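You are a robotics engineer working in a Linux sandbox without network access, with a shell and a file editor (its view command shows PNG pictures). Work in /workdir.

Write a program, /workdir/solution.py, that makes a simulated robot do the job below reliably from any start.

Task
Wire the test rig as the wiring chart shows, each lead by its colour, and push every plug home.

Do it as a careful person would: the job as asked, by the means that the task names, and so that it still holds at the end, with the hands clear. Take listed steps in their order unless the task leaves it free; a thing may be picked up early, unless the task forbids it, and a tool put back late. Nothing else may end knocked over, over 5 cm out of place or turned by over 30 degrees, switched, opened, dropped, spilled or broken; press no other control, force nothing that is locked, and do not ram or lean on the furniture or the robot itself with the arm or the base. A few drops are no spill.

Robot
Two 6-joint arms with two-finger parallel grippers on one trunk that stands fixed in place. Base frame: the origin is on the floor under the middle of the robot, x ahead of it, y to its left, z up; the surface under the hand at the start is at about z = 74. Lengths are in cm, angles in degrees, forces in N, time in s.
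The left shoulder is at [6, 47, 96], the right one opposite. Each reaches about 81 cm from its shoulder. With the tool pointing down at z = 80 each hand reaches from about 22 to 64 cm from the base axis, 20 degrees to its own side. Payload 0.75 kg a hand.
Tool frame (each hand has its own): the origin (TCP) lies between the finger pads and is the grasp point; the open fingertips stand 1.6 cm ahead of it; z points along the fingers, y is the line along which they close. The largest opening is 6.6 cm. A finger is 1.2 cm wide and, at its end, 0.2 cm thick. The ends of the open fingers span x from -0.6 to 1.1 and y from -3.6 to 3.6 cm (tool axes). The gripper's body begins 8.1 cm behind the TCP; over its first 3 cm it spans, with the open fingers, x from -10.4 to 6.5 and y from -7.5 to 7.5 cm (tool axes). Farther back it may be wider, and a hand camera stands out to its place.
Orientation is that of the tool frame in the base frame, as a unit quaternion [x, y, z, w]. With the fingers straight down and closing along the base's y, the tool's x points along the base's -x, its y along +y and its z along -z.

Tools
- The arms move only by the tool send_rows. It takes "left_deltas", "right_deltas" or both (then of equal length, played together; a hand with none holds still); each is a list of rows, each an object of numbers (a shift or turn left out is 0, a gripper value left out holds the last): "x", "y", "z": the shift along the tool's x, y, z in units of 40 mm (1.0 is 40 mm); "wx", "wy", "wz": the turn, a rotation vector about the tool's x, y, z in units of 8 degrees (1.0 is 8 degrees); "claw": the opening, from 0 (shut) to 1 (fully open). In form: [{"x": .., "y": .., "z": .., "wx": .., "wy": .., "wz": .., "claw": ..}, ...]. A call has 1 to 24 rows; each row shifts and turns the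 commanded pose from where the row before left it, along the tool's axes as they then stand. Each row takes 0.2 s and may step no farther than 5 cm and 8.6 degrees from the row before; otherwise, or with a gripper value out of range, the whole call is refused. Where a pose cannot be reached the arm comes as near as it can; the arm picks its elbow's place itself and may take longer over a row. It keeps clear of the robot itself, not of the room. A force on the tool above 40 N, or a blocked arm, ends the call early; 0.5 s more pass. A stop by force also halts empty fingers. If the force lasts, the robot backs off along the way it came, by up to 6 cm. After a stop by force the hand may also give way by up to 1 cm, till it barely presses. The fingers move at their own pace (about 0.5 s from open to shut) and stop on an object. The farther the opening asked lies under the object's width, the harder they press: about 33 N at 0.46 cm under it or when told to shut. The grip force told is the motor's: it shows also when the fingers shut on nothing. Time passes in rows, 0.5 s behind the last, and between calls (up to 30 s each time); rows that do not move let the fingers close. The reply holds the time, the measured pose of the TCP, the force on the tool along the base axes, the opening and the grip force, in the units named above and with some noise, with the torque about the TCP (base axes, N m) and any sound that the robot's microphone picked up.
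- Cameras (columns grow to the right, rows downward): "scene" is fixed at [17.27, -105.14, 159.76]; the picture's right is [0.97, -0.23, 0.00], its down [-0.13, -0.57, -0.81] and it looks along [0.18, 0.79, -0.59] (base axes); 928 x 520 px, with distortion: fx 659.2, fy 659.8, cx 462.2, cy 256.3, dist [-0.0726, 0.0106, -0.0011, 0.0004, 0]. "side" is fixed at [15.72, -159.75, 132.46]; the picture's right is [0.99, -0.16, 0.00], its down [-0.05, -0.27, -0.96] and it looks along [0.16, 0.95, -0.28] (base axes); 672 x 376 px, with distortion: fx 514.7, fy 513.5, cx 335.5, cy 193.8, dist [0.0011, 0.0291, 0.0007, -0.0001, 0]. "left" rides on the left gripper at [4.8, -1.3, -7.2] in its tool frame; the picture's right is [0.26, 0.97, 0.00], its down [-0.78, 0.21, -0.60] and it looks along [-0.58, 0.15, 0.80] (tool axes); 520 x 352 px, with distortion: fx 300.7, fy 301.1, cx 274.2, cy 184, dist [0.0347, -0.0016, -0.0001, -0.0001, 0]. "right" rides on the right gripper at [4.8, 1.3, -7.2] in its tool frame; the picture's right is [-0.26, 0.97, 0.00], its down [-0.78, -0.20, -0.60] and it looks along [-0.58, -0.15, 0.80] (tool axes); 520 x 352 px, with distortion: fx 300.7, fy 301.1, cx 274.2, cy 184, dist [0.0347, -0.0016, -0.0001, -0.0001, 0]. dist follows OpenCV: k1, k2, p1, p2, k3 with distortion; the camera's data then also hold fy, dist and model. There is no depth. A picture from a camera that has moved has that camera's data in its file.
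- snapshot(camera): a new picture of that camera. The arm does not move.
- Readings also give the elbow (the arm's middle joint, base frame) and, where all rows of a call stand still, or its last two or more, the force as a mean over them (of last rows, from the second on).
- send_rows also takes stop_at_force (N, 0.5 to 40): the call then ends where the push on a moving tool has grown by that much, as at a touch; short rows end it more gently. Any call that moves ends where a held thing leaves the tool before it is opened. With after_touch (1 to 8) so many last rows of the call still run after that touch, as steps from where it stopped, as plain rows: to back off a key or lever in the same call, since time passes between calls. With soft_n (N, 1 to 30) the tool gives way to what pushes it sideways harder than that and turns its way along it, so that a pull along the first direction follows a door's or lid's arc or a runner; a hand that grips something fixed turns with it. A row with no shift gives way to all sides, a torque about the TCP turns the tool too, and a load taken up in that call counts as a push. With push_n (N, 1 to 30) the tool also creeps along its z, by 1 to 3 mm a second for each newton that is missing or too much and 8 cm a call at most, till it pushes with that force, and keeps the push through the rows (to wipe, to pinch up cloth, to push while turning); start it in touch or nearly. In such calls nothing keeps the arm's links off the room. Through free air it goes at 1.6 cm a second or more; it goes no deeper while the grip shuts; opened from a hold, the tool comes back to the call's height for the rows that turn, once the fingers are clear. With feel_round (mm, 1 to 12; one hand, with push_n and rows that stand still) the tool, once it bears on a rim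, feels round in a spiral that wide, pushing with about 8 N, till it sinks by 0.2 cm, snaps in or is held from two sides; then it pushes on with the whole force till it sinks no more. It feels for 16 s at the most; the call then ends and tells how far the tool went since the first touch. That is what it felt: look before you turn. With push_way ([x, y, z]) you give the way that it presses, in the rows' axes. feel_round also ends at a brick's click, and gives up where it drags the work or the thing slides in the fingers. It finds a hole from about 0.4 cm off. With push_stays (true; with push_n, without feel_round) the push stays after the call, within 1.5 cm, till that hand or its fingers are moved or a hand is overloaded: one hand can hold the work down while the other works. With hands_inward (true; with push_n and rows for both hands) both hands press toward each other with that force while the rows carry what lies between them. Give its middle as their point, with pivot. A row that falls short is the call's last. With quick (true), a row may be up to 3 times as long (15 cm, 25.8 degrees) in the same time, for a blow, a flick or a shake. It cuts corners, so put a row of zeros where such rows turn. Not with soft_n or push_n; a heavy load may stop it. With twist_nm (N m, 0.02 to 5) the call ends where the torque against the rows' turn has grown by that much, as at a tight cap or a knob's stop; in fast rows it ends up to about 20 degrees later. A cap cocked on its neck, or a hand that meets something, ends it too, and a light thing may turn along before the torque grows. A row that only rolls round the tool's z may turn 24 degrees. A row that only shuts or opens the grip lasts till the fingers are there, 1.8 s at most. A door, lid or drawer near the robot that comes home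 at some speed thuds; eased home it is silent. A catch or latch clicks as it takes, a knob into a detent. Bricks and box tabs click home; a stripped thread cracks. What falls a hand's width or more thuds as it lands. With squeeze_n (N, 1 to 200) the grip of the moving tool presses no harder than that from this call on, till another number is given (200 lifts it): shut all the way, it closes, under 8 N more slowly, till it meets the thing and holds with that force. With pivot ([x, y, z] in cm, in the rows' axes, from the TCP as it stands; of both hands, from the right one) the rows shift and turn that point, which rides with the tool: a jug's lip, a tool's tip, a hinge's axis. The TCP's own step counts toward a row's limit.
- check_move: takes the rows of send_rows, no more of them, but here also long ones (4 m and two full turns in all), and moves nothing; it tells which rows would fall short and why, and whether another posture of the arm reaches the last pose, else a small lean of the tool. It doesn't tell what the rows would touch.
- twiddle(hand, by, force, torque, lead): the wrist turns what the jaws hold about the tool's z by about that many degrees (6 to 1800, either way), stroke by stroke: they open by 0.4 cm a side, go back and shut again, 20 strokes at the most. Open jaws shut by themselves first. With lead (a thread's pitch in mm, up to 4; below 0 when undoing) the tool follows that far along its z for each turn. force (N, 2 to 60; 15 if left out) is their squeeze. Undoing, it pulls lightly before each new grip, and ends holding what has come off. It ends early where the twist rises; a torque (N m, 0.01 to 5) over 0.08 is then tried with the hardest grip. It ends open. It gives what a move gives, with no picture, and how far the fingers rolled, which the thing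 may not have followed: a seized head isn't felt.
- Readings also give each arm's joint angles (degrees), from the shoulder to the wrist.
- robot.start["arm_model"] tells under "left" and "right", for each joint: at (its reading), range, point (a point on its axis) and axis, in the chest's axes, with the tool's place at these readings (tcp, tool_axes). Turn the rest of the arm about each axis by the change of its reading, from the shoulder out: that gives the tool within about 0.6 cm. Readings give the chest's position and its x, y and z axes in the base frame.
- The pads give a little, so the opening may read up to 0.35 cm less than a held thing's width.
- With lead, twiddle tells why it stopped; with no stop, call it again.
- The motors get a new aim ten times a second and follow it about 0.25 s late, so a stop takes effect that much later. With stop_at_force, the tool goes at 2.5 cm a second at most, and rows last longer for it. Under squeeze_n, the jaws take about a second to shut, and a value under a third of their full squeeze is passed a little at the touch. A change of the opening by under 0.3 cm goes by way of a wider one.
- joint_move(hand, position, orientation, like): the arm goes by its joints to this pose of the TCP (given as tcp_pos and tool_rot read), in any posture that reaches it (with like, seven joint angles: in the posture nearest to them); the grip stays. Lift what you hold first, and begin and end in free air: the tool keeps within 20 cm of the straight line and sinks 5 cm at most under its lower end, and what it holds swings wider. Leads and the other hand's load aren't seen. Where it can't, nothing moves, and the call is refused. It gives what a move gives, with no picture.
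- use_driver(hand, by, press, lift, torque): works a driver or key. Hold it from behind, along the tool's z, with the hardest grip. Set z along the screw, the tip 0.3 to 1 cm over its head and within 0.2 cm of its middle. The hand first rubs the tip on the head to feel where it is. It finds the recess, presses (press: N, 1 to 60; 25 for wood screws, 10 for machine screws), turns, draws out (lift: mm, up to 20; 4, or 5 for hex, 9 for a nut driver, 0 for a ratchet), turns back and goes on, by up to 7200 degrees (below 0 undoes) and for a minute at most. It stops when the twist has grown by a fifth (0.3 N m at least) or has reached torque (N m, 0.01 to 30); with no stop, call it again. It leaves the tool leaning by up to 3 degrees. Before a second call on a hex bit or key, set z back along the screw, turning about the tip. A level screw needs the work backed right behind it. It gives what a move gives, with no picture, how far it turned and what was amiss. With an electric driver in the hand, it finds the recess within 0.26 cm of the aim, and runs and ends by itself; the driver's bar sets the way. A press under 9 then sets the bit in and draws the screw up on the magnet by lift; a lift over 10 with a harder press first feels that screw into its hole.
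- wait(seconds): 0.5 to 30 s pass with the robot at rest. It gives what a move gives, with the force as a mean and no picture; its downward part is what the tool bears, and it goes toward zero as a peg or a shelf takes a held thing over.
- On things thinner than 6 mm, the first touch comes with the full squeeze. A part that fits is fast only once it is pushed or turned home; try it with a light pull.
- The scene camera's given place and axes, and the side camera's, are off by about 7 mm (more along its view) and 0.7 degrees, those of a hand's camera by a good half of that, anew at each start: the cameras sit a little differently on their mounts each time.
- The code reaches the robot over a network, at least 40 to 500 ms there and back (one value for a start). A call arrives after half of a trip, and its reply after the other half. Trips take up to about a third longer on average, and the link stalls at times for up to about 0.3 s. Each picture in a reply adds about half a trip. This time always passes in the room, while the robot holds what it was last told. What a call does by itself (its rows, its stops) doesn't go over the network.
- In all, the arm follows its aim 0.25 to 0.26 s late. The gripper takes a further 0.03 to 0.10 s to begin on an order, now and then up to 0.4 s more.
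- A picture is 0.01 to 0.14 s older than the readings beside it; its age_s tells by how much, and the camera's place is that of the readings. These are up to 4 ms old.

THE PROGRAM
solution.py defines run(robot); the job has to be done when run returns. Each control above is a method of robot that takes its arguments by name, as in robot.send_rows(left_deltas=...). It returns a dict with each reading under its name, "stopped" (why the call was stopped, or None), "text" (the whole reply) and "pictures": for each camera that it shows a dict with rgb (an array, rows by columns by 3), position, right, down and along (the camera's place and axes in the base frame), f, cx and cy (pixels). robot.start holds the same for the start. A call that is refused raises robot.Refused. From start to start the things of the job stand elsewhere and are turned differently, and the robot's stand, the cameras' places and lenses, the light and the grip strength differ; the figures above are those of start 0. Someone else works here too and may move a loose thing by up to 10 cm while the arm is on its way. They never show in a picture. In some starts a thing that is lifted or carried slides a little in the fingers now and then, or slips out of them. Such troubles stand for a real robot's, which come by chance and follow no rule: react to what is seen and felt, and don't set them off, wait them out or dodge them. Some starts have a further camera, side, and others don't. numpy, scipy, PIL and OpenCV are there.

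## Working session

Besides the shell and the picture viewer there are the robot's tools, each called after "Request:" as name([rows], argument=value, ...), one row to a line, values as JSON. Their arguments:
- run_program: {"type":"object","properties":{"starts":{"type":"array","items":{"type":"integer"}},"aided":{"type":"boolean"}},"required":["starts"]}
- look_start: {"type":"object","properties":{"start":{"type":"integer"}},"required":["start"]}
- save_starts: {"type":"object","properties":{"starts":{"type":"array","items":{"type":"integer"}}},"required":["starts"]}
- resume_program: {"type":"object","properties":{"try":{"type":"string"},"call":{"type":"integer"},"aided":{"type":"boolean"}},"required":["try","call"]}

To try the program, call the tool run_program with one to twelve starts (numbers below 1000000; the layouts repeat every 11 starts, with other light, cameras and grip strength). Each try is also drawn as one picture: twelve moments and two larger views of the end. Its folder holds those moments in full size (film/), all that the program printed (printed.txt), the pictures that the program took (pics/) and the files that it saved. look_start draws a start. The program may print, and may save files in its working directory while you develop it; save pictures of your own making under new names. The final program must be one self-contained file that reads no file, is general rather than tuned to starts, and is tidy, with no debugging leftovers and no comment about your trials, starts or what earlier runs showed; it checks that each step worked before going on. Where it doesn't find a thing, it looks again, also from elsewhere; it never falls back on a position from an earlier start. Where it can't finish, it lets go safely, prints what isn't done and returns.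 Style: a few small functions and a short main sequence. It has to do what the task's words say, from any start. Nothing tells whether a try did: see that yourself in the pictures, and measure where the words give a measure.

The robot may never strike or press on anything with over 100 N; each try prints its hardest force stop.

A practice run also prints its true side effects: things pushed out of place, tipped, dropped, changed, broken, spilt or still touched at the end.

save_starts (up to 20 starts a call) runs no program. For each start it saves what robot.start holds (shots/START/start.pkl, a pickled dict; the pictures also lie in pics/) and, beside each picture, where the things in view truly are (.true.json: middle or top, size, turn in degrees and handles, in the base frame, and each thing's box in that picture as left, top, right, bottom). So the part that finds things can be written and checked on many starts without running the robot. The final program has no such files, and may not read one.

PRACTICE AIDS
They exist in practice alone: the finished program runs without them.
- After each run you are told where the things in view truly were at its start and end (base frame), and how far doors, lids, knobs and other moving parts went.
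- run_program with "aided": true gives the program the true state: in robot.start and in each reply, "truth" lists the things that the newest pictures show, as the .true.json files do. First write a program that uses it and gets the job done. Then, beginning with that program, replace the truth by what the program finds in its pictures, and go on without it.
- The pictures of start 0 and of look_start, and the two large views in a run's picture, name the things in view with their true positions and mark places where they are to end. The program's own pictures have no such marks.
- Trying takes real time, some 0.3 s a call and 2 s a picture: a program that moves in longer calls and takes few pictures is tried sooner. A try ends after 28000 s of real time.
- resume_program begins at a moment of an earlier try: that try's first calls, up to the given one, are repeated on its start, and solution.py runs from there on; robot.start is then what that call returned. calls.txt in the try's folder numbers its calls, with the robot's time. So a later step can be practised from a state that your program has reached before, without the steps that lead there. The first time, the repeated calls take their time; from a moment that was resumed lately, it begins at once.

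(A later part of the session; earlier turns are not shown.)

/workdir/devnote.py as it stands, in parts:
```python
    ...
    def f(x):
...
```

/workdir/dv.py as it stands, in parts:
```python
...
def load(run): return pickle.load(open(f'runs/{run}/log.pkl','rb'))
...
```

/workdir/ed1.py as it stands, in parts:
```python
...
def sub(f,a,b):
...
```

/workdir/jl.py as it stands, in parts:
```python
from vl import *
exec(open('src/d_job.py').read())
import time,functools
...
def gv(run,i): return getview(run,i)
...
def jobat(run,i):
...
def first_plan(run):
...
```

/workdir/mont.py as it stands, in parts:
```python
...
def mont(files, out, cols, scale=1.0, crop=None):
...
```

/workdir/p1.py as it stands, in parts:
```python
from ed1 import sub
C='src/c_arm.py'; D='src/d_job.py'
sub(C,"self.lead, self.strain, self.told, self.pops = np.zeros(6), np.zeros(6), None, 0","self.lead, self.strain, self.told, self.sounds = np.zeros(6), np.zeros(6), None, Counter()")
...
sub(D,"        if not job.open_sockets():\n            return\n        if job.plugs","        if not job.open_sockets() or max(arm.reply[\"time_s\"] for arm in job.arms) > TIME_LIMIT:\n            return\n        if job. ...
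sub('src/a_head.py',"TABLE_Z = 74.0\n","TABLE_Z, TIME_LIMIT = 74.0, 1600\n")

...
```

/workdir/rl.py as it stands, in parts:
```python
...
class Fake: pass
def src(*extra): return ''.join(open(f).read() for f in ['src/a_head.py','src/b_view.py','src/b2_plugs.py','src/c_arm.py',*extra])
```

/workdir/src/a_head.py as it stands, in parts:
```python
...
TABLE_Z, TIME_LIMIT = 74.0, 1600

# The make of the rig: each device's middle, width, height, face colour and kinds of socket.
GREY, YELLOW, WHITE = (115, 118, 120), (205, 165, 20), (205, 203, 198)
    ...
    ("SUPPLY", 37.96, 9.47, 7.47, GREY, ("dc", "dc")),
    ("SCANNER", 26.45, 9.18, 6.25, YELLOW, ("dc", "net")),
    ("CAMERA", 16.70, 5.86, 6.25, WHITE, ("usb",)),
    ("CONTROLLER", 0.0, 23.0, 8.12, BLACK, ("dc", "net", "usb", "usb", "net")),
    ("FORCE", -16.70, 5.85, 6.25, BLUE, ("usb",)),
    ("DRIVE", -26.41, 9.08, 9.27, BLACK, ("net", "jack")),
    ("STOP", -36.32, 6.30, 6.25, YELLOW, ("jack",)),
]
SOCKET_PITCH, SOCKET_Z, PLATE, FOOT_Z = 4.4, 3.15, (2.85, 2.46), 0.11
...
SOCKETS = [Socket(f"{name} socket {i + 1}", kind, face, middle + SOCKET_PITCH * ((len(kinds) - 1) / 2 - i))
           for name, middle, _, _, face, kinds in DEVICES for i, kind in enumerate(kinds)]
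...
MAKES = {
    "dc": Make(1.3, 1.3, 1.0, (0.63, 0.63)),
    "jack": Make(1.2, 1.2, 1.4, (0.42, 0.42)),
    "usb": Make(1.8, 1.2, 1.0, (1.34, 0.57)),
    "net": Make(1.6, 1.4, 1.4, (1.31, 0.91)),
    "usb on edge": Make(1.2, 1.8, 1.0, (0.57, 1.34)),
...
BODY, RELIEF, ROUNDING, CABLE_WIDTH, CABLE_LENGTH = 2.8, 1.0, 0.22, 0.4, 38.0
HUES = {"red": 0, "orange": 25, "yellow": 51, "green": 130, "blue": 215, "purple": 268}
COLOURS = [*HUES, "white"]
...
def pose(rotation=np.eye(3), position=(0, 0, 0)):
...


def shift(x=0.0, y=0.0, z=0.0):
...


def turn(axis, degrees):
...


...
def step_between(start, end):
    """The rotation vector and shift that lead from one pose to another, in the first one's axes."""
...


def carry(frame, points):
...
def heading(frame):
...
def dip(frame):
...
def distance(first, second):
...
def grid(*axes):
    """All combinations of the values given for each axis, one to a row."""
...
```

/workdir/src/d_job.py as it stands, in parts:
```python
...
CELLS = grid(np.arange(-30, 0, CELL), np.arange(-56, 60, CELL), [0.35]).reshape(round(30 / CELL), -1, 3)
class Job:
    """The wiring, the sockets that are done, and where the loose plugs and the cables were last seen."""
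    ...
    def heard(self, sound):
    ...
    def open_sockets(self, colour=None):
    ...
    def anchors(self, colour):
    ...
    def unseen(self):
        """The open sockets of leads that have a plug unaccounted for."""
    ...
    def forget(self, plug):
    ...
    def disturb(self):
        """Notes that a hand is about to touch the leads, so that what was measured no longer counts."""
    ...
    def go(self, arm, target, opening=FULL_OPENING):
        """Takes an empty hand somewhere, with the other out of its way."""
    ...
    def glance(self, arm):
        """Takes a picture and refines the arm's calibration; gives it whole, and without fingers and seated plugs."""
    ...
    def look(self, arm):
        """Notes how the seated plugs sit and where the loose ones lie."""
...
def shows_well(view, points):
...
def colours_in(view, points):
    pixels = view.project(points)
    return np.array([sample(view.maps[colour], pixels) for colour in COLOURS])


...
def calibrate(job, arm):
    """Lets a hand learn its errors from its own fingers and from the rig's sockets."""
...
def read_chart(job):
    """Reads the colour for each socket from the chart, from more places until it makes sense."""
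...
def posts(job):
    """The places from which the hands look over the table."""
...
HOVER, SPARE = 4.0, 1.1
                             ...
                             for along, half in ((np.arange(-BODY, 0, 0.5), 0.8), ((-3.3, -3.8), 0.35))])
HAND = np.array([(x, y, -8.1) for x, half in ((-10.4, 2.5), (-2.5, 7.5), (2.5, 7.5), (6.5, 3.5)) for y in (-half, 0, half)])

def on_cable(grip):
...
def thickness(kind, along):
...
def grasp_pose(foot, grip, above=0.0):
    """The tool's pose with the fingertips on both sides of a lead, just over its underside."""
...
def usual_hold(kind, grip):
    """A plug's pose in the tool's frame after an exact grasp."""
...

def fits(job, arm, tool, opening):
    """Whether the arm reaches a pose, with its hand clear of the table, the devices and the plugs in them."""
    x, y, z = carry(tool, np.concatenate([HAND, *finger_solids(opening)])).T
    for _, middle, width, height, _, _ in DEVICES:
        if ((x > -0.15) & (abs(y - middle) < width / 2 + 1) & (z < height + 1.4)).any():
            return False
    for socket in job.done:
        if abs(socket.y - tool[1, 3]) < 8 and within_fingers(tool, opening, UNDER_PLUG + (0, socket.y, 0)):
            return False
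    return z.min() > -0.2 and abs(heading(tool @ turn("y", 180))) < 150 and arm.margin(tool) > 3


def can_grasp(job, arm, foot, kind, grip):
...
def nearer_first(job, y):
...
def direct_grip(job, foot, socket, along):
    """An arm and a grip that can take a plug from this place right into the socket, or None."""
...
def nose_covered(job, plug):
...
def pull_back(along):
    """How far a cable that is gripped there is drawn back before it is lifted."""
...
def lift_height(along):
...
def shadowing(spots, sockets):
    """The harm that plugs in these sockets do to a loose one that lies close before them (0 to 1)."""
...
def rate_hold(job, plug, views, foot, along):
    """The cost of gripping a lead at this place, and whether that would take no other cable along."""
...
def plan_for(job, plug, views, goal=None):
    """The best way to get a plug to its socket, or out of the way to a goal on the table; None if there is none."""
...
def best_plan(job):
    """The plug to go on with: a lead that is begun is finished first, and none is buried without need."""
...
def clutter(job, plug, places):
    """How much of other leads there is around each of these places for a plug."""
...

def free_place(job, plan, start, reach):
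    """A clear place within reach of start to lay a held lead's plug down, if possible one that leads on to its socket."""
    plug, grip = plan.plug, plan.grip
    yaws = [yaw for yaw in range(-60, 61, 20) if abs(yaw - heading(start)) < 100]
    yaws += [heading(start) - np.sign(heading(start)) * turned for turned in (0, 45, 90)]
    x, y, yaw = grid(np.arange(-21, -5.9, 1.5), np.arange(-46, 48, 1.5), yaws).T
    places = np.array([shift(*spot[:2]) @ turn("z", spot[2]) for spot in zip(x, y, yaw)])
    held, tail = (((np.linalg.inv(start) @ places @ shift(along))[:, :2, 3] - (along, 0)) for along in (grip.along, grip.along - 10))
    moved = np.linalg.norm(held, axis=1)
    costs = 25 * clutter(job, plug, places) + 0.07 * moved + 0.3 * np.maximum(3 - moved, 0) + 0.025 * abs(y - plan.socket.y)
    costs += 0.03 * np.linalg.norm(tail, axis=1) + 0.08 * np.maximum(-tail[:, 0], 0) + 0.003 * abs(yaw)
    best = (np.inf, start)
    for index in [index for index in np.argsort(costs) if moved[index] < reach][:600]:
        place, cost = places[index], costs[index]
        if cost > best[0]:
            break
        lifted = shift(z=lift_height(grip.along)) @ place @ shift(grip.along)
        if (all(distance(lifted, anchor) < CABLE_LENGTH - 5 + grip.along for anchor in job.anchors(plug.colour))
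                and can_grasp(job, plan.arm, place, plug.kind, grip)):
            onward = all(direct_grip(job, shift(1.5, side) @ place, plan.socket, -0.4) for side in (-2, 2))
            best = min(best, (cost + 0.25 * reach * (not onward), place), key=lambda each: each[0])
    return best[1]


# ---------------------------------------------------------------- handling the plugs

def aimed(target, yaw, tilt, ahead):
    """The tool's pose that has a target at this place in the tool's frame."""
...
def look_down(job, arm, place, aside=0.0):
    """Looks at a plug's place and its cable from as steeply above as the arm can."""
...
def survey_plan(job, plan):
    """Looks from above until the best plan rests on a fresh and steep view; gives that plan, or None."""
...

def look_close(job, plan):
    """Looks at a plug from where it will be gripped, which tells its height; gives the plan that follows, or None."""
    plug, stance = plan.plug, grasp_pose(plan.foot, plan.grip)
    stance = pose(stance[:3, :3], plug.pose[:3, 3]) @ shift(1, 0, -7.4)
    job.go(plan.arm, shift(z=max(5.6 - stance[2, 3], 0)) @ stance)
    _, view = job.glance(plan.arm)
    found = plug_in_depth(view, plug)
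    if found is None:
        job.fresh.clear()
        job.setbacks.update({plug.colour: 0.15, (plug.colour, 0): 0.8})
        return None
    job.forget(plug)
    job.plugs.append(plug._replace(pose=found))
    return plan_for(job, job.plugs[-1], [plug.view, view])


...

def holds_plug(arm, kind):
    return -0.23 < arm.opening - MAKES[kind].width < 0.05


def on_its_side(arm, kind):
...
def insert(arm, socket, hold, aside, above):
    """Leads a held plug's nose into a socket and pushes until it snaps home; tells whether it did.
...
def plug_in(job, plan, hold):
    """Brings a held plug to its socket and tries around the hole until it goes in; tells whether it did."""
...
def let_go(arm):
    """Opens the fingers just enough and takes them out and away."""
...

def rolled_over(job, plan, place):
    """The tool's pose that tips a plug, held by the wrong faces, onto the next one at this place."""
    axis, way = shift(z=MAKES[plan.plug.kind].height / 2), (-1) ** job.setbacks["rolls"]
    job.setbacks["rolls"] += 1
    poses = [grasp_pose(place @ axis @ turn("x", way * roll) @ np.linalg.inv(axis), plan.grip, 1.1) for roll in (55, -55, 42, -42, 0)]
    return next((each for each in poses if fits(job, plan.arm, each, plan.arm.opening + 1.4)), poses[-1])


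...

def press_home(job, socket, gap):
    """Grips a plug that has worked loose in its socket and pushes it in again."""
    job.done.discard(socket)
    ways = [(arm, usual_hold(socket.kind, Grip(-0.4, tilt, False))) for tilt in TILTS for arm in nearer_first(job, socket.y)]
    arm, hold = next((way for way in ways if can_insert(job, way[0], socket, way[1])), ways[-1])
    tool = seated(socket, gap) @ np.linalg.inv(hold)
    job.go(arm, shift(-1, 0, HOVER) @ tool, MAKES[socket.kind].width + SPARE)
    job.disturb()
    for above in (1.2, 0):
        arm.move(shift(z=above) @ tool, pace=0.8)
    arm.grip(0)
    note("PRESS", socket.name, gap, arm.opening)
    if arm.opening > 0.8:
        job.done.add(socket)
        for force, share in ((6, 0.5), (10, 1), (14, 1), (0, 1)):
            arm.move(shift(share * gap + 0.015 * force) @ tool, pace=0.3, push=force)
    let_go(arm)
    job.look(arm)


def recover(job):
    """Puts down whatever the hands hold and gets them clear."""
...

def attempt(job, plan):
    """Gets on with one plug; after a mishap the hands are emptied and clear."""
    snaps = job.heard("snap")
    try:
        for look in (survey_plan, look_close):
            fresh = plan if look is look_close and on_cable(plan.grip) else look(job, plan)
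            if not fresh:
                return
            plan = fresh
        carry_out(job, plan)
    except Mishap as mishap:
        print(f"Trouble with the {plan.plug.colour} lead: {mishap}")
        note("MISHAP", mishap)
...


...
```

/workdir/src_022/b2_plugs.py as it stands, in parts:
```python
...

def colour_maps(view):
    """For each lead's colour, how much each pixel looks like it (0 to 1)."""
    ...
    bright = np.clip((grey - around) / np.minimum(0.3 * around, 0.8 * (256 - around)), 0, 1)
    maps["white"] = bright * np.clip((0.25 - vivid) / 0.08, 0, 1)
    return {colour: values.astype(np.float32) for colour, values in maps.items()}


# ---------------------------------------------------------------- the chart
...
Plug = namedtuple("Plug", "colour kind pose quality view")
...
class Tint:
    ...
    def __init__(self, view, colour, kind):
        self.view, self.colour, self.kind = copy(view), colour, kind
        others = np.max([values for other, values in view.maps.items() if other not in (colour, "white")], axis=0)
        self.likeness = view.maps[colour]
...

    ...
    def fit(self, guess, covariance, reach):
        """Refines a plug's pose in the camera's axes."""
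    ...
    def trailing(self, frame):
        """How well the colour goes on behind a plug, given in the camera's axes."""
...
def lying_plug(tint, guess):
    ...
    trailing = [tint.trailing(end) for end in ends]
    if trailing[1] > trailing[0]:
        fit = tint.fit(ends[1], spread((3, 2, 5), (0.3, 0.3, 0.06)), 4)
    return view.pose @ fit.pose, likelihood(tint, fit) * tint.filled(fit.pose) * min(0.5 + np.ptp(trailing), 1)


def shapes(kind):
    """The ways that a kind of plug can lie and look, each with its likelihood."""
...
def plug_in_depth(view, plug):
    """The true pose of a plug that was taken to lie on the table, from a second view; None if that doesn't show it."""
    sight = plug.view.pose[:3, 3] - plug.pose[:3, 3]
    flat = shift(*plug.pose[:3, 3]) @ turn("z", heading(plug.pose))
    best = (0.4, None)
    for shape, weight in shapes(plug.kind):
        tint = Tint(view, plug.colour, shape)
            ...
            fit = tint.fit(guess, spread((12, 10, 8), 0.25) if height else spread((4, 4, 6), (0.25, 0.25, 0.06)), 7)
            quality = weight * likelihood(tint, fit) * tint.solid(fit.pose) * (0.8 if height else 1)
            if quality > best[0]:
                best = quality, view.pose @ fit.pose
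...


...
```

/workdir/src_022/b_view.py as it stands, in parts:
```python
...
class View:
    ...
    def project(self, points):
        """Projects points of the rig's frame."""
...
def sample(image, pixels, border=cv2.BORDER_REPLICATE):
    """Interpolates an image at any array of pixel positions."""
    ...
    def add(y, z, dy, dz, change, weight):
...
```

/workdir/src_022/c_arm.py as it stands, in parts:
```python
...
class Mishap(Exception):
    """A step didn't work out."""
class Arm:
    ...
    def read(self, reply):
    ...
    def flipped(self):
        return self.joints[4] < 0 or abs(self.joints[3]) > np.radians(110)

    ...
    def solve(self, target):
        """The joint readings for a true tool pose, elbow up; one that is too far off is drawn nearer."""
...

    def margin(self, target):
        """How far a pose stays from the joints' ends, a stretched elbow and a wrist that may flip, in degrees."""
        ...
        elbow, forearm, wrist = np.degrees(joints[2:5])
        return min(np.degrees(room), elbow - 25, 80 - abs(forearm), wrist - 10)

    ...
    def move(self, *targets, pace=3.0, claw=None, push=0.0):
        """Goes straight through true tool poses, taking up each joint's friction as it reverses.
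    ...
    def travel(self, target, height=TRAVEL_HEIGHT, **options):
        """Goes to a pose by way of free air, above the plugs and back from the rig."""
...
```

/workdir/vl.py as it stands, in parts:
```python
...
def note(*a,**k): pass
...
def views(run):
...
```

```bash
cd /workdir && cat > t20.py <<'E'
from jl import *
ims=[]
for s in (22,24,26,29,31,32):
    job=jobat(f'022_start{s}',first_plan(f'022_start{s}')+1)
    w=job.table[-1][::-1,::-1]; ims+= [cv2.cvtColor((255*a).astype(np.uint8),8) for a in (w,w*(w>0.4))]
mont(ims,'v/a.png',2,.9)
E
python t20.py
```

```text
(no output)
```

View /workdir/v/a.png

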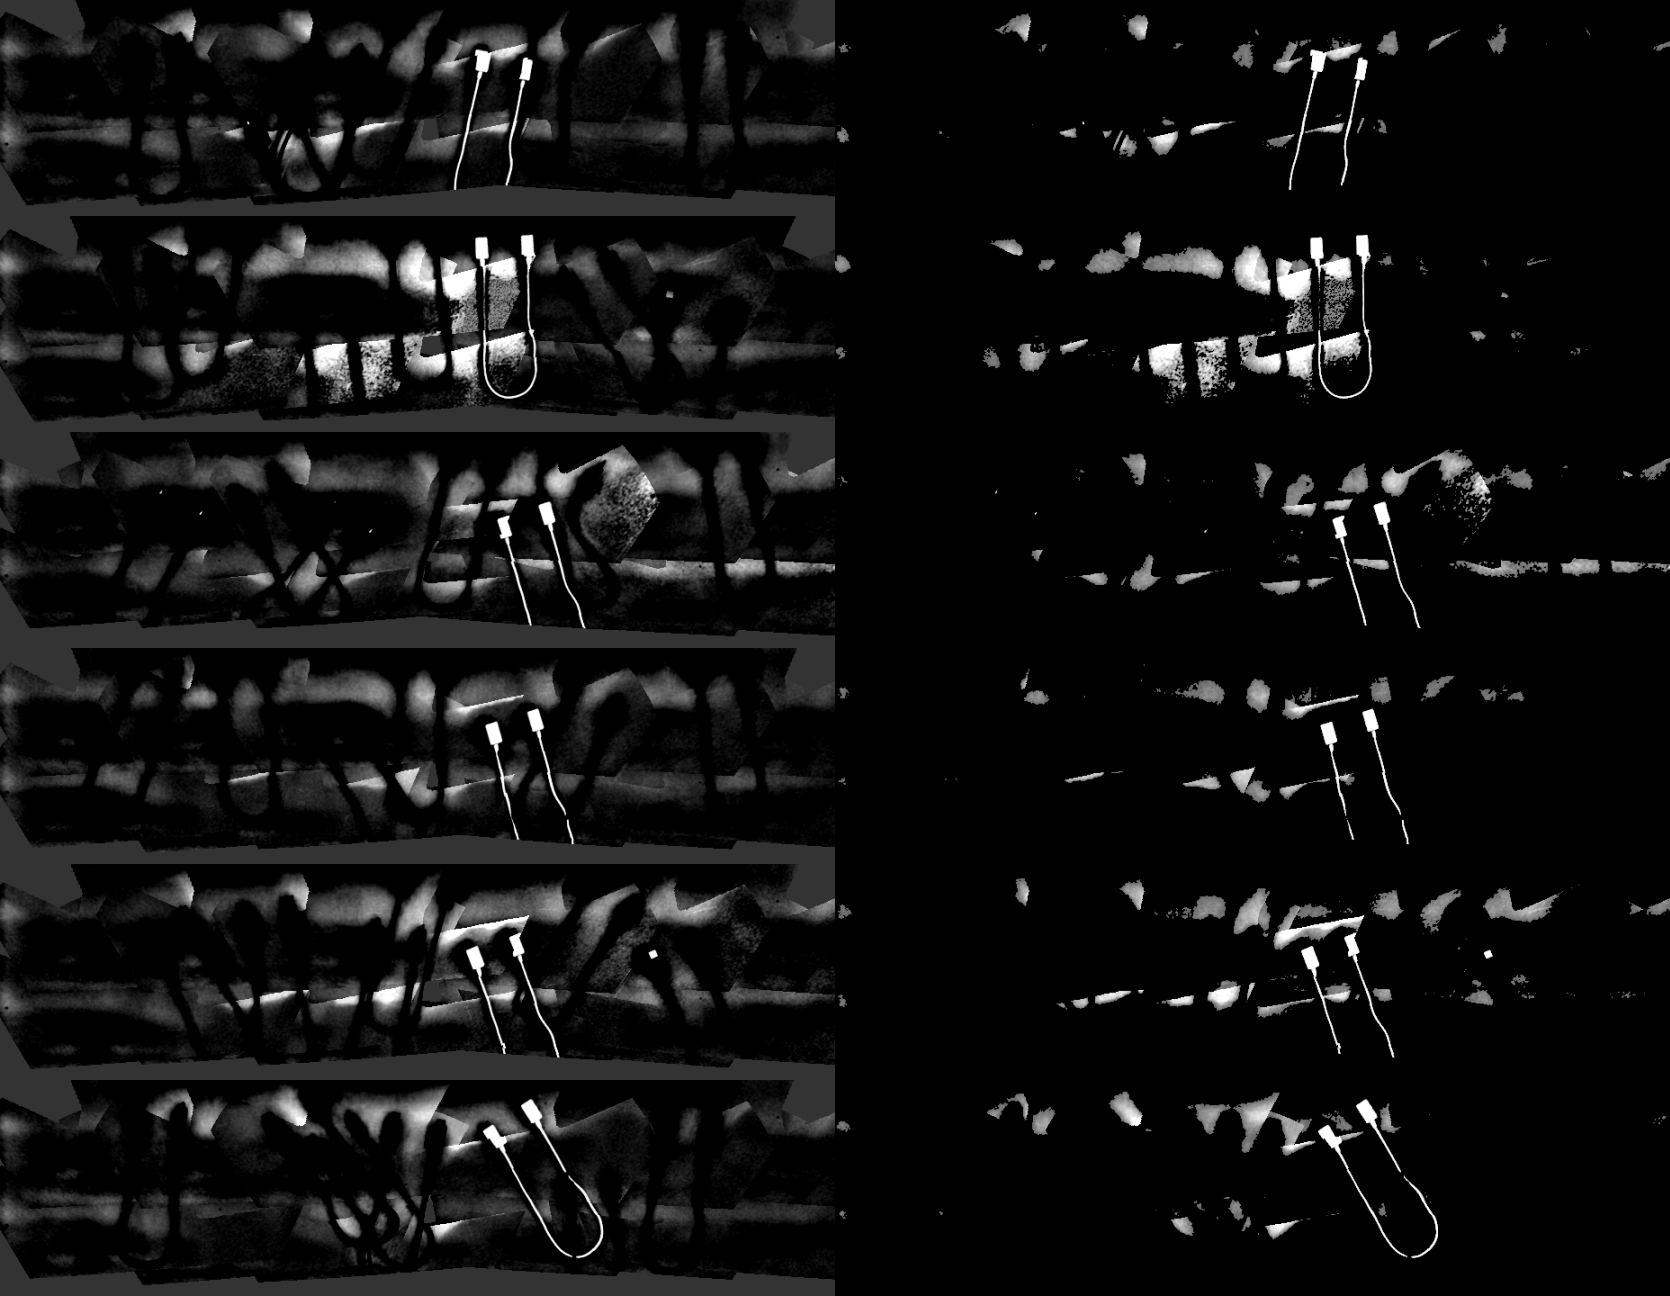

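```bash
cd /workdir && cat > t20.py <<'E'
from jl import *
ims=[]
def alt(v,cm):
    grey=v.rgb.mean(2); k=int(cm*300/v.pose[2,3])|1
    base=cv2.morphologyEx(grey,cv2.MORPH_OPEN,cv2.getStructuringElement(cv2.MORPH_ELLIPSE,(k,k)))
    return (np.clip((grey/base-1.06)/0.12,0,1)).astype(np.float32)
for s in (22,24,26,29,31,32):
    job=jobat(f'022_start{s}',first_plan(f'022_start{s}')+200)
    for cm in (1.0,2.5):
        w=np.zeros(CELLS.shape[:2],np.float32)
        for v in job.views[::-1]:
            m=shows_well(v,CELLS); w[m]=sample(np.minimum(alt(v,cm),v.maps['white']),v.project(CELLS[m]))
        ims.append(cv2.cvtColor((255*w[::-1,::-1]).astype(np.uint8),8))
mont(ims,'v/a.png',2,.9)
E
python t20.py
```

```text
(no output)
```

View /workdir/v/a.png

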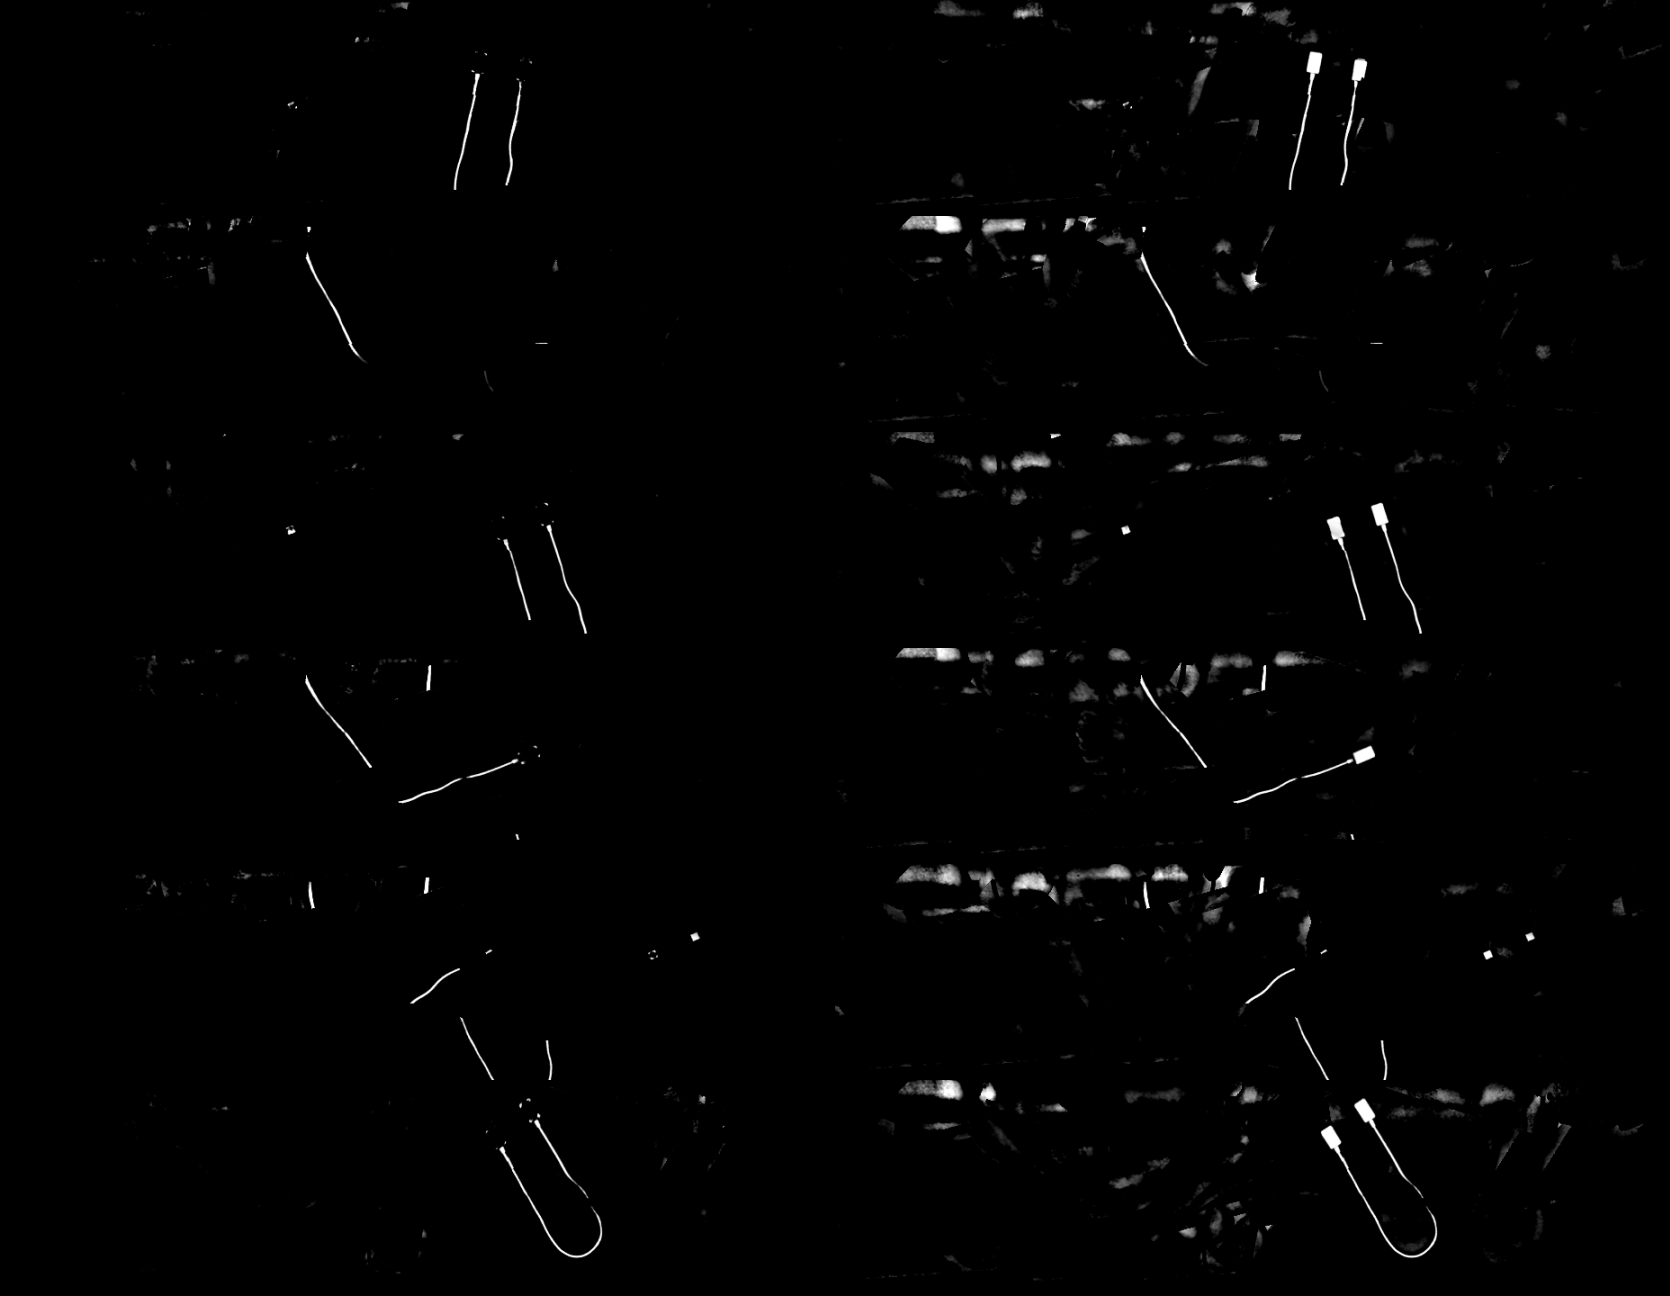

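```bash
cd /workdir && cat > e4.py <<'E'
from ed1 import sub
J='src/d_job.py'; P='src/b2_plugs.py'; A='src/c_arm.py'; H='src/a_head.py'
sub(P,'''    maps["white"] = bright * np.clip((0.25 - vivid) / 0.08, 0, 1)
''','''    maps["white"] = bright * np.clip((0.25 - vivid) / 0.08, 0, 1)
    crisp = np.maximum(stands_out(grey, 300 / view.pose[2, 3], 1.06), stands_out(grey, 700 / view.pose[2, 3], 1.22))
    maps["surely white"] = np.minimum(maps["white"], crisp)
''')
sub(P,'''def colour_maps(view):''','''def stands_out(grey, width, ratio):
    """Where something narrower than so many pixels is brighter than both its sides by this ratio (0 to 1)."""
    ground = cv2.morphologyEx(grey, cv2.MORPH_OPEN, np.ones((int(width) | 1,) * 2, np.uint8))
    return np.clip((grey / (ground + 1) - ratio) / 0.12, 0, 1)


def colour_maps(view):''')
sub(P,'''np.max([values for other, values in view.maps.items() if other not in (colour, "white")], axis=0)''','''np.max([view.maps[other] for other in HUES if other != colour], axis=0)''')
sub(J,'''sample(view.maps[colour], pixels) for colour in COLOURS])''','''sample(view.maps[colour], pixels) for colour in (*HUES, "surely white")])''')
# heading prior near the rig
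sub(P,'''    if trailing[1] > trailing[0]:
''','''    if trailing[1] - trailing[0] > np.interp(guess[0, 3], (-7, -4), (0, 0.4)) * guess[0, 0]:
''')
# white depth
sub(P,'''    best = (0.4, None)
    for shape, weight in shapes(plug.kind):''','''    best, raised = (0.4, None), 0.6 if plug.colour == "white" else 0.8
    for shape, weight in shapes(plug.kind):''')
sub(P,'''(0.8 if height else 1)
            if quality > best[0]:''','''(raised if height else 1)
            if quality > best[0] and abs(dip(view.pose @ fit.pose)) < 35:''')
# keep-out
sub(H,'''# The make of the rig: each device's middle, width, height, face colour and kinds of socket.''','''# The make of the rig: each device's middle, width, height with its knobs, face colour and kinds of socket.''')
sub(H,'26.45, 9.18, 6.25','26.45, 9.18, 9.7'); sub(H,'16.70, 5.86, 6.25','16.70, 5.86, 9.7'); sub(H,'-36.32, 6.30, 6.25','-36.32, 6.30, 9.7'); sub(H,'9.08, 9.27','9.08, 10.0')
sub(J,'''HAND = np.array([(x, y, -8.1) for x, half in ((-10.4, 2.5), (-2.5, 7.5), (2.5, 7.5), (6.5, 3.5)) for y in (-half, 0, half)])''',
'''HAND = np.array([(x, y * np.interp(x, (-10.4, -2.5, 2.5, 6.5), (2.5, 7.5, 7.5, 3.5)), -8.1)
                 for x, y in grid(np.linspace(-10.4, 6.5, 14), np.linspace(-1, 1, 9))])''')
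E
python e4.py && cat > t20.py <<'E'
from jl import *
import sys
sys.path.insert(0,'.')
W=pickle.load(open('white.pkl','rb'))
out=[]
for run,i,p,q,j,d,z,g in W:
    plug=Plug('white','usb',p,q,gv(run,j)); f=plug_in_depth(gv(run,i),plug)
    if f is None or f[2,3]>0.9 or z>0.9: out.append(f'{run[9:]}:{i} q{q:.2f} z{z:.1f} g{g} -> '+('None' if f is None else f'{f[2,3]:.1f} {dip(f):.0f}'))
print(len(W),'; '.join(out))
E
time python t20.py
```

```text
70 1:231 q0.74 z1.1 g1.69 -> 0.9 6; 6:174 q0.67 z1.2 g1.68 -> 0.9 2; 22:333 q0.73 z0.9 g1.71 -> 0.9 0; 24:157 q0.66 z1.2 g1.70 -> 0.9 -4; 24:173 q0.52 z3.2 g0.00 -> None; 24:188 q0.65 z1.4 g0.00 -> None; 24:277 q0.49 z4.1 g0.01 -> None; 24:393 q0.45 z1.6 g1.67 -> 0.9 -1; 29:220 q0.70 z0.9 g1.68 -> 0.9 2; 30:189 q0.47 z1.3 g0.01 -> 0.9 1
real	0m50.288s
user	0m48.540s
sys	0m0.930s
```

```bash
cd /workdir && cat > e4.py <<'E'
from ed1 import sub
J='src/d_job.py'; P='src/b2_plugs.py'; A='src/c_arm.py'; H='src/a_head.py'
sub(P,'''    best, raised = (0.4, None), 0.6 if plug.colour == "white" else 0.8
''','''    faint = plug.colour == "white"
    best, raised = (0.4, plug.pose if faint and plug.quality > 0.45 else None), 0.6 if faint else 0.8
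''')
sub(P,'''    """The true pose of a plug that was taken to lie on the table, from a second view; None if that doesn't show it."""''',
'''    """The true pose of a plug that was taken to lie on the table, from a second view; None if that doesn't show it.

    A white plug's edges are faint against the table, so it takes more to overrule the first view.
    """''')
sub(A,'''    def margin(self, target):''','''    def margin(self, target, twist=80):''')
sub(A,'''80 - abs(forearm), wrist - 10)''','''twist - abs(forearm), wrist - max(10, 0.6 * abs(forearm) - 33))''')
sub(A,'np.radians(110)','np.radians(125)')
sub(J,'def fits(job, arm, tool, opening):','def fits(job, arm, tool, opening, twist=80):')
sub(J,'arm.margin(tool) > 3','arm.margin(tool, twist) > 3')
t=open(J).read()
a=t.index('def free_place(job, plan, start, reach):'); b=t.index('# ---------------------------------------------------------------- handling the plugs')
t=t[:a]+'''def tipped_pose(job, plan, place, roll):
    """The tool's pose that tips a held plug so far over at this place, or None if the arm can't."""
    axis = shift(z=MAKES[plan.plug.kind].height / 2)
    tool = grasp_pose(place @ axis @ turn("x", roll) @ np.linalg.inv(axis), plan.grip, 1.1)
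    return tool if fits(job, plan.arm, tool, plan.arm.opening + 1.4, twist=105) else None


def free_place(job, plan, start, reach, roll):
    """A clear place within reach of start to lay a held lead's plug down, if possible one that leads on to its socket."""
    plug, grip = plan.plug, plan.grip
    yaws = [yaw for yaw in range(-60, 61, 20) if abs(yaw - heading(start)) < 100]
    yaws += [heading(start) - np.sign(heading(start)) * turned for turned in (0, 45, 90)]
    x, y, yaw = grid(np.arange(-21, -5.9, 1.5), np.arange(-48, 52, 1.5), yaws).T
    if plan.goal is not None and not roll:
        x, y, yaw = grid(*plan.goal[:, None], yaws).T
    places = np.array([shift(*spot[:2]) @ turn("z", spot[2]) for spot in zip(x, y, yaw)])
    held, tail = (((np.linalg.inv(start) @ places @ shift(along))[:, :2, 3] - (along, 0)) for along in (grip.along, grip.along - 10))
    moved = np.linalg.norm(held, axis=1)
    costs = 25 * clutter(job, plug, places) + 0.07 * moved + 0.3 * np.maximum(3 - moved, 0) + 0.025 * abs(y - plan.socket.y)
    costs += 0.03 * np.linalg.norm(tail, axis=1) + 0.08 * np.maximum(-tail[:, 0], 0) + 0.003 * abs(yaw)
    costs += 2.4 * shadowing(places[:, :2, 3], job.done)
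    best = (np.inf, start)
    for index in [index for index in np.argsort(costs) if moved[index] < reach][:1500]:
        place, cost = places[index], costs[index]
        if cost > best[0]:
            break
        lifted = shift(z=lift_height(grip.along)) @ place @ shift(grip.along)
        if (all(distance(lifted, anchor) < CABLE_LENGTH - 5 + grip.along for anchor in job.anchors(plug.colour))
                and (not roll or tipped_pose(job, plan, place, roll) is not None) and can_grasp(job, plan.arm, place, plug.kind, grip)):
            onward = all(direct_grip(job, shift(1.5, side) @ place, plan.socket, -0.4) for side in (-2, 2))
            best = min(best, (cost + 0.25 * reach * (not onward), place), key=lambda each: each[0])
    return best[1]


'''+t[b:]
a=t.index('def look_close(job, plan):'); b=t.index('def holds_plug(arm, kind):')
t=t[:a]+'''def cable_near(view, colour, foot, along):
    """The place to grip a cable that was expected here, as a view from right over it shows it; or None."""
    aside, yaw = grid(np.arange(-1.2, 1.25, 0.1), np.arange(-30, 31, 5)).T
    feet = np.array([foot @ shift(along, y) @ turn("z", angle) @ shift(-along) for y, angle in zip(aside, yaw)])
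    lines = grid((-0.12, 0.12, -0.5, 0.5), along + np.linspace(-1.4, 1.4, 9), [0.3])[:, [1, 0, 2]]
    shown = colours_in(view, np.array([carry(each, lines) for each in feet]))[COLOURS.index(colour)].reshape(len(feet), 2, -1).mean(2)
    score = shown @ (1, -0.5) - 0.1 * abs(aside) - 0.002 * abs(yaw)
    return feet[score.argmax()] if score.max() > 0.35 else None


def look_close(job, plan):
    """Looks at a plug or its cable from where it will be gripped; gives the plan that follows, or None."""
    plug, grip = plan.plug, plan.grip
    target = carry(plan.foot, (grip.along, 0, 0.3)) if on_cable(grip) else plug.pose[:3, 3]
    stance = pose(grasp_pose(plan.foot, grip)[:3, :3], target) @ shift(1, 0, -7.4)
    job.go(plan.arm, shift(z=max(5.6 - stance[2, 3], 0)) @ stance)
    _, view = job.glance(plan.arm)
    found = cable_near(view, plug.colour, plan.foot, grip.along) if on_cable(grip) else plug_in_depth(view, plug)
    if found is None:
        job.fresh.clear()
        plan = None
    elif on_cable(grip):
        note("cable", step_between(plan.foot @ shift(grip.along), found @ shift(grip.along)) * (57, 57, 57, 1, 1, 1), rate_hold(job, plug, [view], found, grip.along))
        as_thought = rate_hold(job, plug, [view], found, grip.along)[1] or not plan.clean
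        plan = plan._replace(foot=found) if as_thought and can_grasp(job, plan.arm, found, plug.kind, grip) else None
    else:
        job.forget(plug)
        job.plugs.append(plug._replace(pose=found))
        plan = plan_for(job, job.plugs[-1], [plug.view, view], plan.goal)
        if plan and on_cable(plan.grip):
            return look_close(job, plan)
    if not plan:
        note("doubt", plug.colour, grip)
        job.setbacks.update({plug.colour: 0.15, (plug.colour, round(grip.along / 3)): 0.8})
    return plan


def descend(job, plan):
    """Brings the half-open fingers down on both sides of a plug or its cable."""
    arm, tool = plan.arm, grasp_pose(plan.foot, plan.grip)
    job.go(arm, shift(z=HOVER) @ tool, thickness(plan.plug.kind, plan.grip.along) + SPARE)
    job.disturb()
    for above in (2.4, 1.0, 0.0):
        arm.move(shift(z=above) @ tool, pace=0.8 if above else 0.4)
    for _ in range(3):
        short = arm.tool[2, 3] - tool[2, 3]
        if short < 0.22 or arm.force[2] > 7:
            break
        arm.move(tool, pace=0.4)
    note("down", arm.tool[:3, 3] - tool[:3, 3], arm.force)
    if short > 0.5:
        raise Mishap("a finger came down on something")
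    if arm.force[2] > 9:
        arm.move(shift(z=0.08) @ arm.tool)


def pick(job, plan):
    """Grips a plug or its cable and draws it out from under other cables; gives the plug's pose in the tool's frame."""
    arm, plug, grip, foot = plan.arm, plan.plug, plan.grip, plan.foot
    width = thickness(plug.kind, grip.along)
    descend(job, plan)
    hold = usual_hold(plug.kind, grip)
    hold[[0, 2], 3] = np.linalg.solve(arm.tool, plug.pose)[[0, 2], 3]
    arm.grip(0)
    while on_cable(grip) and arm.opening < 0.12 and foot[2, 3] < 1.5:
        foot = shift(z=1) @ foot
        arm.move(grasp_pose(foot, grip), claw=width + SPARE, pace=0.4)
        arm.grip(0)
    note("grip", arm.opening, width, arm.force, foot[2, 3])
    if arm.opening < 0.12:
        raise Mishap("the fingers shut on nothing")
    if on_cable(grip) and arm.opening > width + 0.2:
        raise Mishap("the fingers caught more than the cable")
    job.forget(plug)
    back = grasp_pose(foot @ shift(-pull_back(min(grip.along, -2.5))), grip, 0.8)
    if (on_cable(grip) or nose_covered(job, plug)) and fits(job, arm, back, arm.opening):
        note("back")
        arm.move(grasp_pose(foot, grip, 0.3), back, pace=1.0)
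    return hold


'''+t[b:]
a=t.index('def rolled_over(job, plan, place):'); b=t.index('def press_home(job, socket, gap):')
t=t[:a]+'''def roll_for(job, plan):
    """How far to tip a plug that is held by the wrong faces; a twisted cable allows only one way, so the ways take turns."""
    arm, plug = plan.arm, plan.plug
    if on_cable(plan.grip) or not on_its_side(arm, plug.kind) or not (plan.clean or arm.opening < MAKES[plug.kind].width):
        return 0
    job.setbacks[plug.colour, "rolled"] += 1
    return 55 * (-1) ** job.setbacks[plug.colour, "rolled"]


def lay_down(job, plan):
    """Lays a held lead's plug down in a clear place, not far off if another cable may come along; gives that place."""
    arm, grip, roll = plan.arm, plan.grip, roll_for(job, plan)
    held = arm.tool @ np.linalg.inv(grasp_pose(np.eye(4), grip))
    start, low = shift(*held[:2, 3]) @ turn("z", heading(held)), on_cable(grip) or held[2, 3] < 2
    sure = plan.clean and not on_cable(grip) and arm.opening < MAKES[plan.plug.kind].width + 0.05
    place = free_place(job, plan, start, 60 if sure or not low else 9, roll)
    note("lay", start[:2, 3], heading(start), place[:2, 3], heading(place))
    if on_cable(grip):
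        height = lift_height(grip.along)
        arm.move(grasp_pose(start, grip, height), grasp_pose(place @ shift(-0.3 * grip.along), grip, height - 1), pace=1.5)
    elif low and distance(start, place) < 9:
        arm.move(grasp_pose(start, grip, 1.0), grasp_pose(place, grip, 1.0), pace=1.2)
    else:
        arm.travel(grasp_pose(place, grip, 3))
    ways = [tipped_pose(job, plan, place, share * roll) for share in (1, 0.8, -1, -0.8) if roll]
    tipped = next((way for way in ways if way is not None), None)
    if tipped is None:
        arm.move(grasp_pose(place, grip, 0.7 if on_cable(grip) else 0.25), pace=1.2)
    else:
        note("ROLL", arm.opening, roll, [way is not None for way in ways])
        arm.move(shift(z=1) @ tipped, tipped, pace=1.2)
    let_go(arm)
    return place


def carry_out(job, plan):
    """Takes a plug to its socket, or else lays it down where the next try is easier."""
    note("DO", plan.arm.side, plan.grip, plan.clean, plan.direct, plan.cost, plan.plug.colour, plan.plug.pose[:3, 3], heading(plan.plug.pose), dip(plan.plug.pose), "" if plan.goal is None else ("CLEAR", plan.goal))
    colour = plan.plug.colour
    hold = pick(job, plan)
    if plan.direct and plug_in(job, plan, hold):
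        job.done.add(plan.socket)
        job.setbacks[colour] = job.setbacks[colour, 0] = 0
        let_go(plan.arm)
        job.look(plan.arm)
        return
    job.last_seen[colour] = place = lay_down(job, plan)
    if plan.goal is None:
        job.setbacks[colour, 0] *= 0.5 if on_cable(plan.grip) else 1
        job.setbacks.update({colour: 0.3 if plan.direct else 0.1, (colour, round(plan.grip.along / 3)): 0.4})
    else:
        job.setbacks[colour, "moved"] += 1
    look_down(job, plan.arm, place)


'''+t[b:]
a=t.index('def attempt(job, plan):')
t=t[:a]+'''def carefully(job, step, *arguments):
    """Does one step; after a mishap the hands are emptied and clear. Tells whether it went without one."""
    try:
        step(job, *arguments)
        return True
    except Mishap as mishap:
        print("Trouble:", mishap)
        note("MISHAP", mishap)
        recover(job)
        return False


def attempt(job, plan):
    """Looks again at what a plan rests on, and gets on with one plug."""
    plan = survey_plan(job, plan)
    plan = plan and look_close(job, plan)
    snaps = job.heard("snap")
    if plan and not carefully(job, carry_out, plan):
        job.setbacks.update({plan.plug.colour: 0.3, (plan.plug.colour, round(plan.grip.along / 3)): 1.2})
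        if job.heard("snap") > snaps:
            job.done.add(plan.socket)


def wire_up(job):
    """Works through the plugs, looking for those that go missing, ever less choosily."""
    searches, missing = [(0, 0.42), (0, 0.42), (20, 0.35), (-20, 0.28), (10, 0.2)], len(job.unseen())
    for step in range(60):
        if not job.open_sockets() or max(arm.reply["time_s"] for arm in job.arms) > TIME_LIMIT:
            return
        if job.plugs and len(job.unseen()) > missing:
            carefully(job, search)
        plan = best_plan(job)
        while not plan and searches:
            turned, job.least_quality = searches.pop(0)
            job.plugs = []
            carefully(job, survey, posts(job), turned)
            plan = best_plan(job)
        if not plan:
            return
        missing, pops = len(job.unseen()), job.heard("pop")
        note("PLAN", step, plan.plug.colour, plan.socket.name, np.round(plan.plug.pose[:2, 3]), "t", round(max(a.reply["time_s"] for a in job.arms)), round(time.process_time()))
        if not carefully(job, attempt, plan):
            job.setbacks[plan.plug.colour] += 0.3
        if job.heard("pop") > pops:
            note("POP")
            inspect(job)


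def measure_gap(job, socket):
    arm = nearer_first(job, socket.y + 0.1)[0]
    for aside, yaw in ((-2.2, 0), (0, 25), (0, -25)):
        if socket in job.done and socket not in job.gaps:
            job.go(arm, aimed((-1.5, socket.y + aside, SOCKET_Z), yaw, 14, (-4, 0, 10)))
            job.look(arm)


def inspect(job):
    """Measures how each plug sits and presses home any that isn't seen to be so; tells whether all were."""
    for socket in SOCKETS:
        carefully(job, measure_gap, socket)
    gaps = {socket: job.gaps.get(socket, 0.25) for socket in SOCKETS if socket in job.done}
    note("gaps", np.array(list(gaps.values())))
    loose = [socket for socket, gap in gaps.items() if gap > (0.3 if job.setbacks[socket] else 0.16)]
    for socket in loose:
        job.setbacks[socket] += 1
        carefully(job, press_home, socket, gaps[socket])
    return not loose and not job.open_sockets()


def run(robot):
    job = Job(robot)
    try:
        for arm in job.arms:
            calibrate(job, arm)
        job.wiring = read_chart(job)
        for _ in range(4):
            wire_up(job)
            if inspect(job):
                break
    except Mishap as mishap:
        print("Stopped:", mishap)
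    for arm in job.arms:
        carefully(job, Job.park, arm)
    for socket in SOCKETS:
        if socket not in job.done:
            print("Not wired:", socket.name)
'''
open(J,'w').write(t)
E
python e4.py && ./mk.sh; tail -30 runs/022_start29/notes.txt | cut -c1-200; tail -12 runs/022_start29/printed.txt; tail -5 runs/022_start29/calls.txt; python ll.py 022_start29 925 945 | cut -c1-250
```

```text
872 PLAN 36 purple FORCE socket 1 [ -7. -10.] t 1299 155
875 regret gr3.4 pu0.0
877 depth 0.64 [ 11.95 -11.98   1.85  -0.22  -0.3    0.88]
877 DO left (0.10 16 False) True False 3.58 purple [ -8.09 -10.39   1.48] -64.69 -12.15
882 down [ 0.3  -0.1   0.14] [-1.  -0.5  2.7]
883 grip 1.92 1.80 [ 2.3 -2.3  2.9]
883 lay [ -7.7  -10.66] -64.78 [-10.5  -5.5] 0.00
884 ROLL 1.92
890 regret gr0.2 pu0.0
890 PLAN 37 purple FORCE socket 1 [-11.  -6.] t 1336 159
893 depth 0.85 [-2.84 -2.02  0.61  0.04  0.   -0.01]
893 DO right (-0.40 21 False) True True 1.60 purple [-11.02  -6.48   0.59] -23.86 -2.01
897 down [ 0.1  -0.11  0.02] [1.1 1.4 2.4]
898 grip 1.67 1.80 [0.6 1.6 5.6]
898 back
901 held 0.67
901 hold [0.05 0.74 0.76] [ 0.02 -0.    0.04] 1.67
910 IN (0 0) [-0.1   0.05  0.05] 6 [0.26 0.05 0.13] 8 [0.56 0.07 0.12] 10 [0.84 0.09 0.09]
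914 seat FORCE socket 1 15 0.38 0.95 [-0.16  0.17  0.03] 1.10 14.17
914 seat DRIVE socket 2 30 0.75 0.99 [-0.05  0.02  0.04] 1.79 16.34
914 regret gr0.0 pu0.0
914 PLAN 38 purple CONTROLLER socket 4 [-6.  6.] t 1370 160
917 regret gr0.0
920 regret gr0.0
920 DO right (-8.30 2 False) True False 2.90 green [ -8.14 -36.04   0.7 ] -54.41 0.36
924 down [-0.01 -0.01  0.08] [-0.2  1.   6. ]
925 grip 0.25 0.60 [ 0.3 -0.2  5.6]
925 back
926 lay [-11.6  -31.24] -59.98 [ -6.  -20.5] 0.00
933 regret 
The plug has come out of CONTROLLER socket 4
The plug has come out of SCANNER socket 1
The plug has come out of SUPPLY socket 1
The plug has come out of CONTROLLER socket 4
The plug has come out of FORCE socket 1
Trouble with the purple lead: the fingers shut on nothing
Trouble with the purple lead: the fingers shut on nothing
Trouble with the purple lead: the fingers shut on nothing
Trouble with the purple lead: the fingers shut on nothing
Stopped: stopped in row 5 (right hand): the arm was blocked; the commanded pose is now the measured one
Not wired: CONTROLLER socket 4
Not wired: DRIVE socket 1
931 1403.3 s send_rows
932 1405.2 s send_rows
933 1405.3 s snapshot
934 1407.3 s send_rows
935 1409.8 s send_rows
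925 r 1 t1391 [37.5, -23.26, 75.71] F [0.3, -0.2, 5.6] w 0.25 claw  
926 r 9 t1393 [34.68, -18.07, 76.41] F [-4.2, -5.9, 1.7] w 0.21   
927 r 15 t1398 [38.6, -14.33, 82.15] F [-5.5, -5.7, 1.0] w 0.21   
928 r 7 t1400 [36.46, -14.39, 76.49] F [2.8, 1.4, 1.8] w 0.21   
929 r 1 t1401 [36.35, -14.35, 76.32] F [-1.3, -2.2, 1.7] w 1.61 claw  
930 r 3 t1402 [36.3, -14.44, 79.1] F [6.0, 4.8, -4.2] w 1.61   
931 r 3 t1403 [34.93, -15.26, 81.84] F [8.7, 3.9, -4.6] w 6.57 claw  
932 r 6 t1405 [38.84, -15.84, 90.99] F [-4.2, -15.5, -8.4] w 6.48 claw  
933 snap right
934 r 7 t1407 [38.93, -15.21, 90.1] F [4.8, 1.2, -0.6] w 6.56 claw  stopped in row 5 (right hand): the arm was blocked; the comm
935 r 8 t1410 [25.53, -31.16, 96.32] F [5.5, 4.7, 1.3] w 6.59   Traceback (most recent call last):
  File "/workdir/ll.py", line 5, in <module>
    n,kw,r=log[i]
           ~~~^^^
IndexError: list index out of range
```

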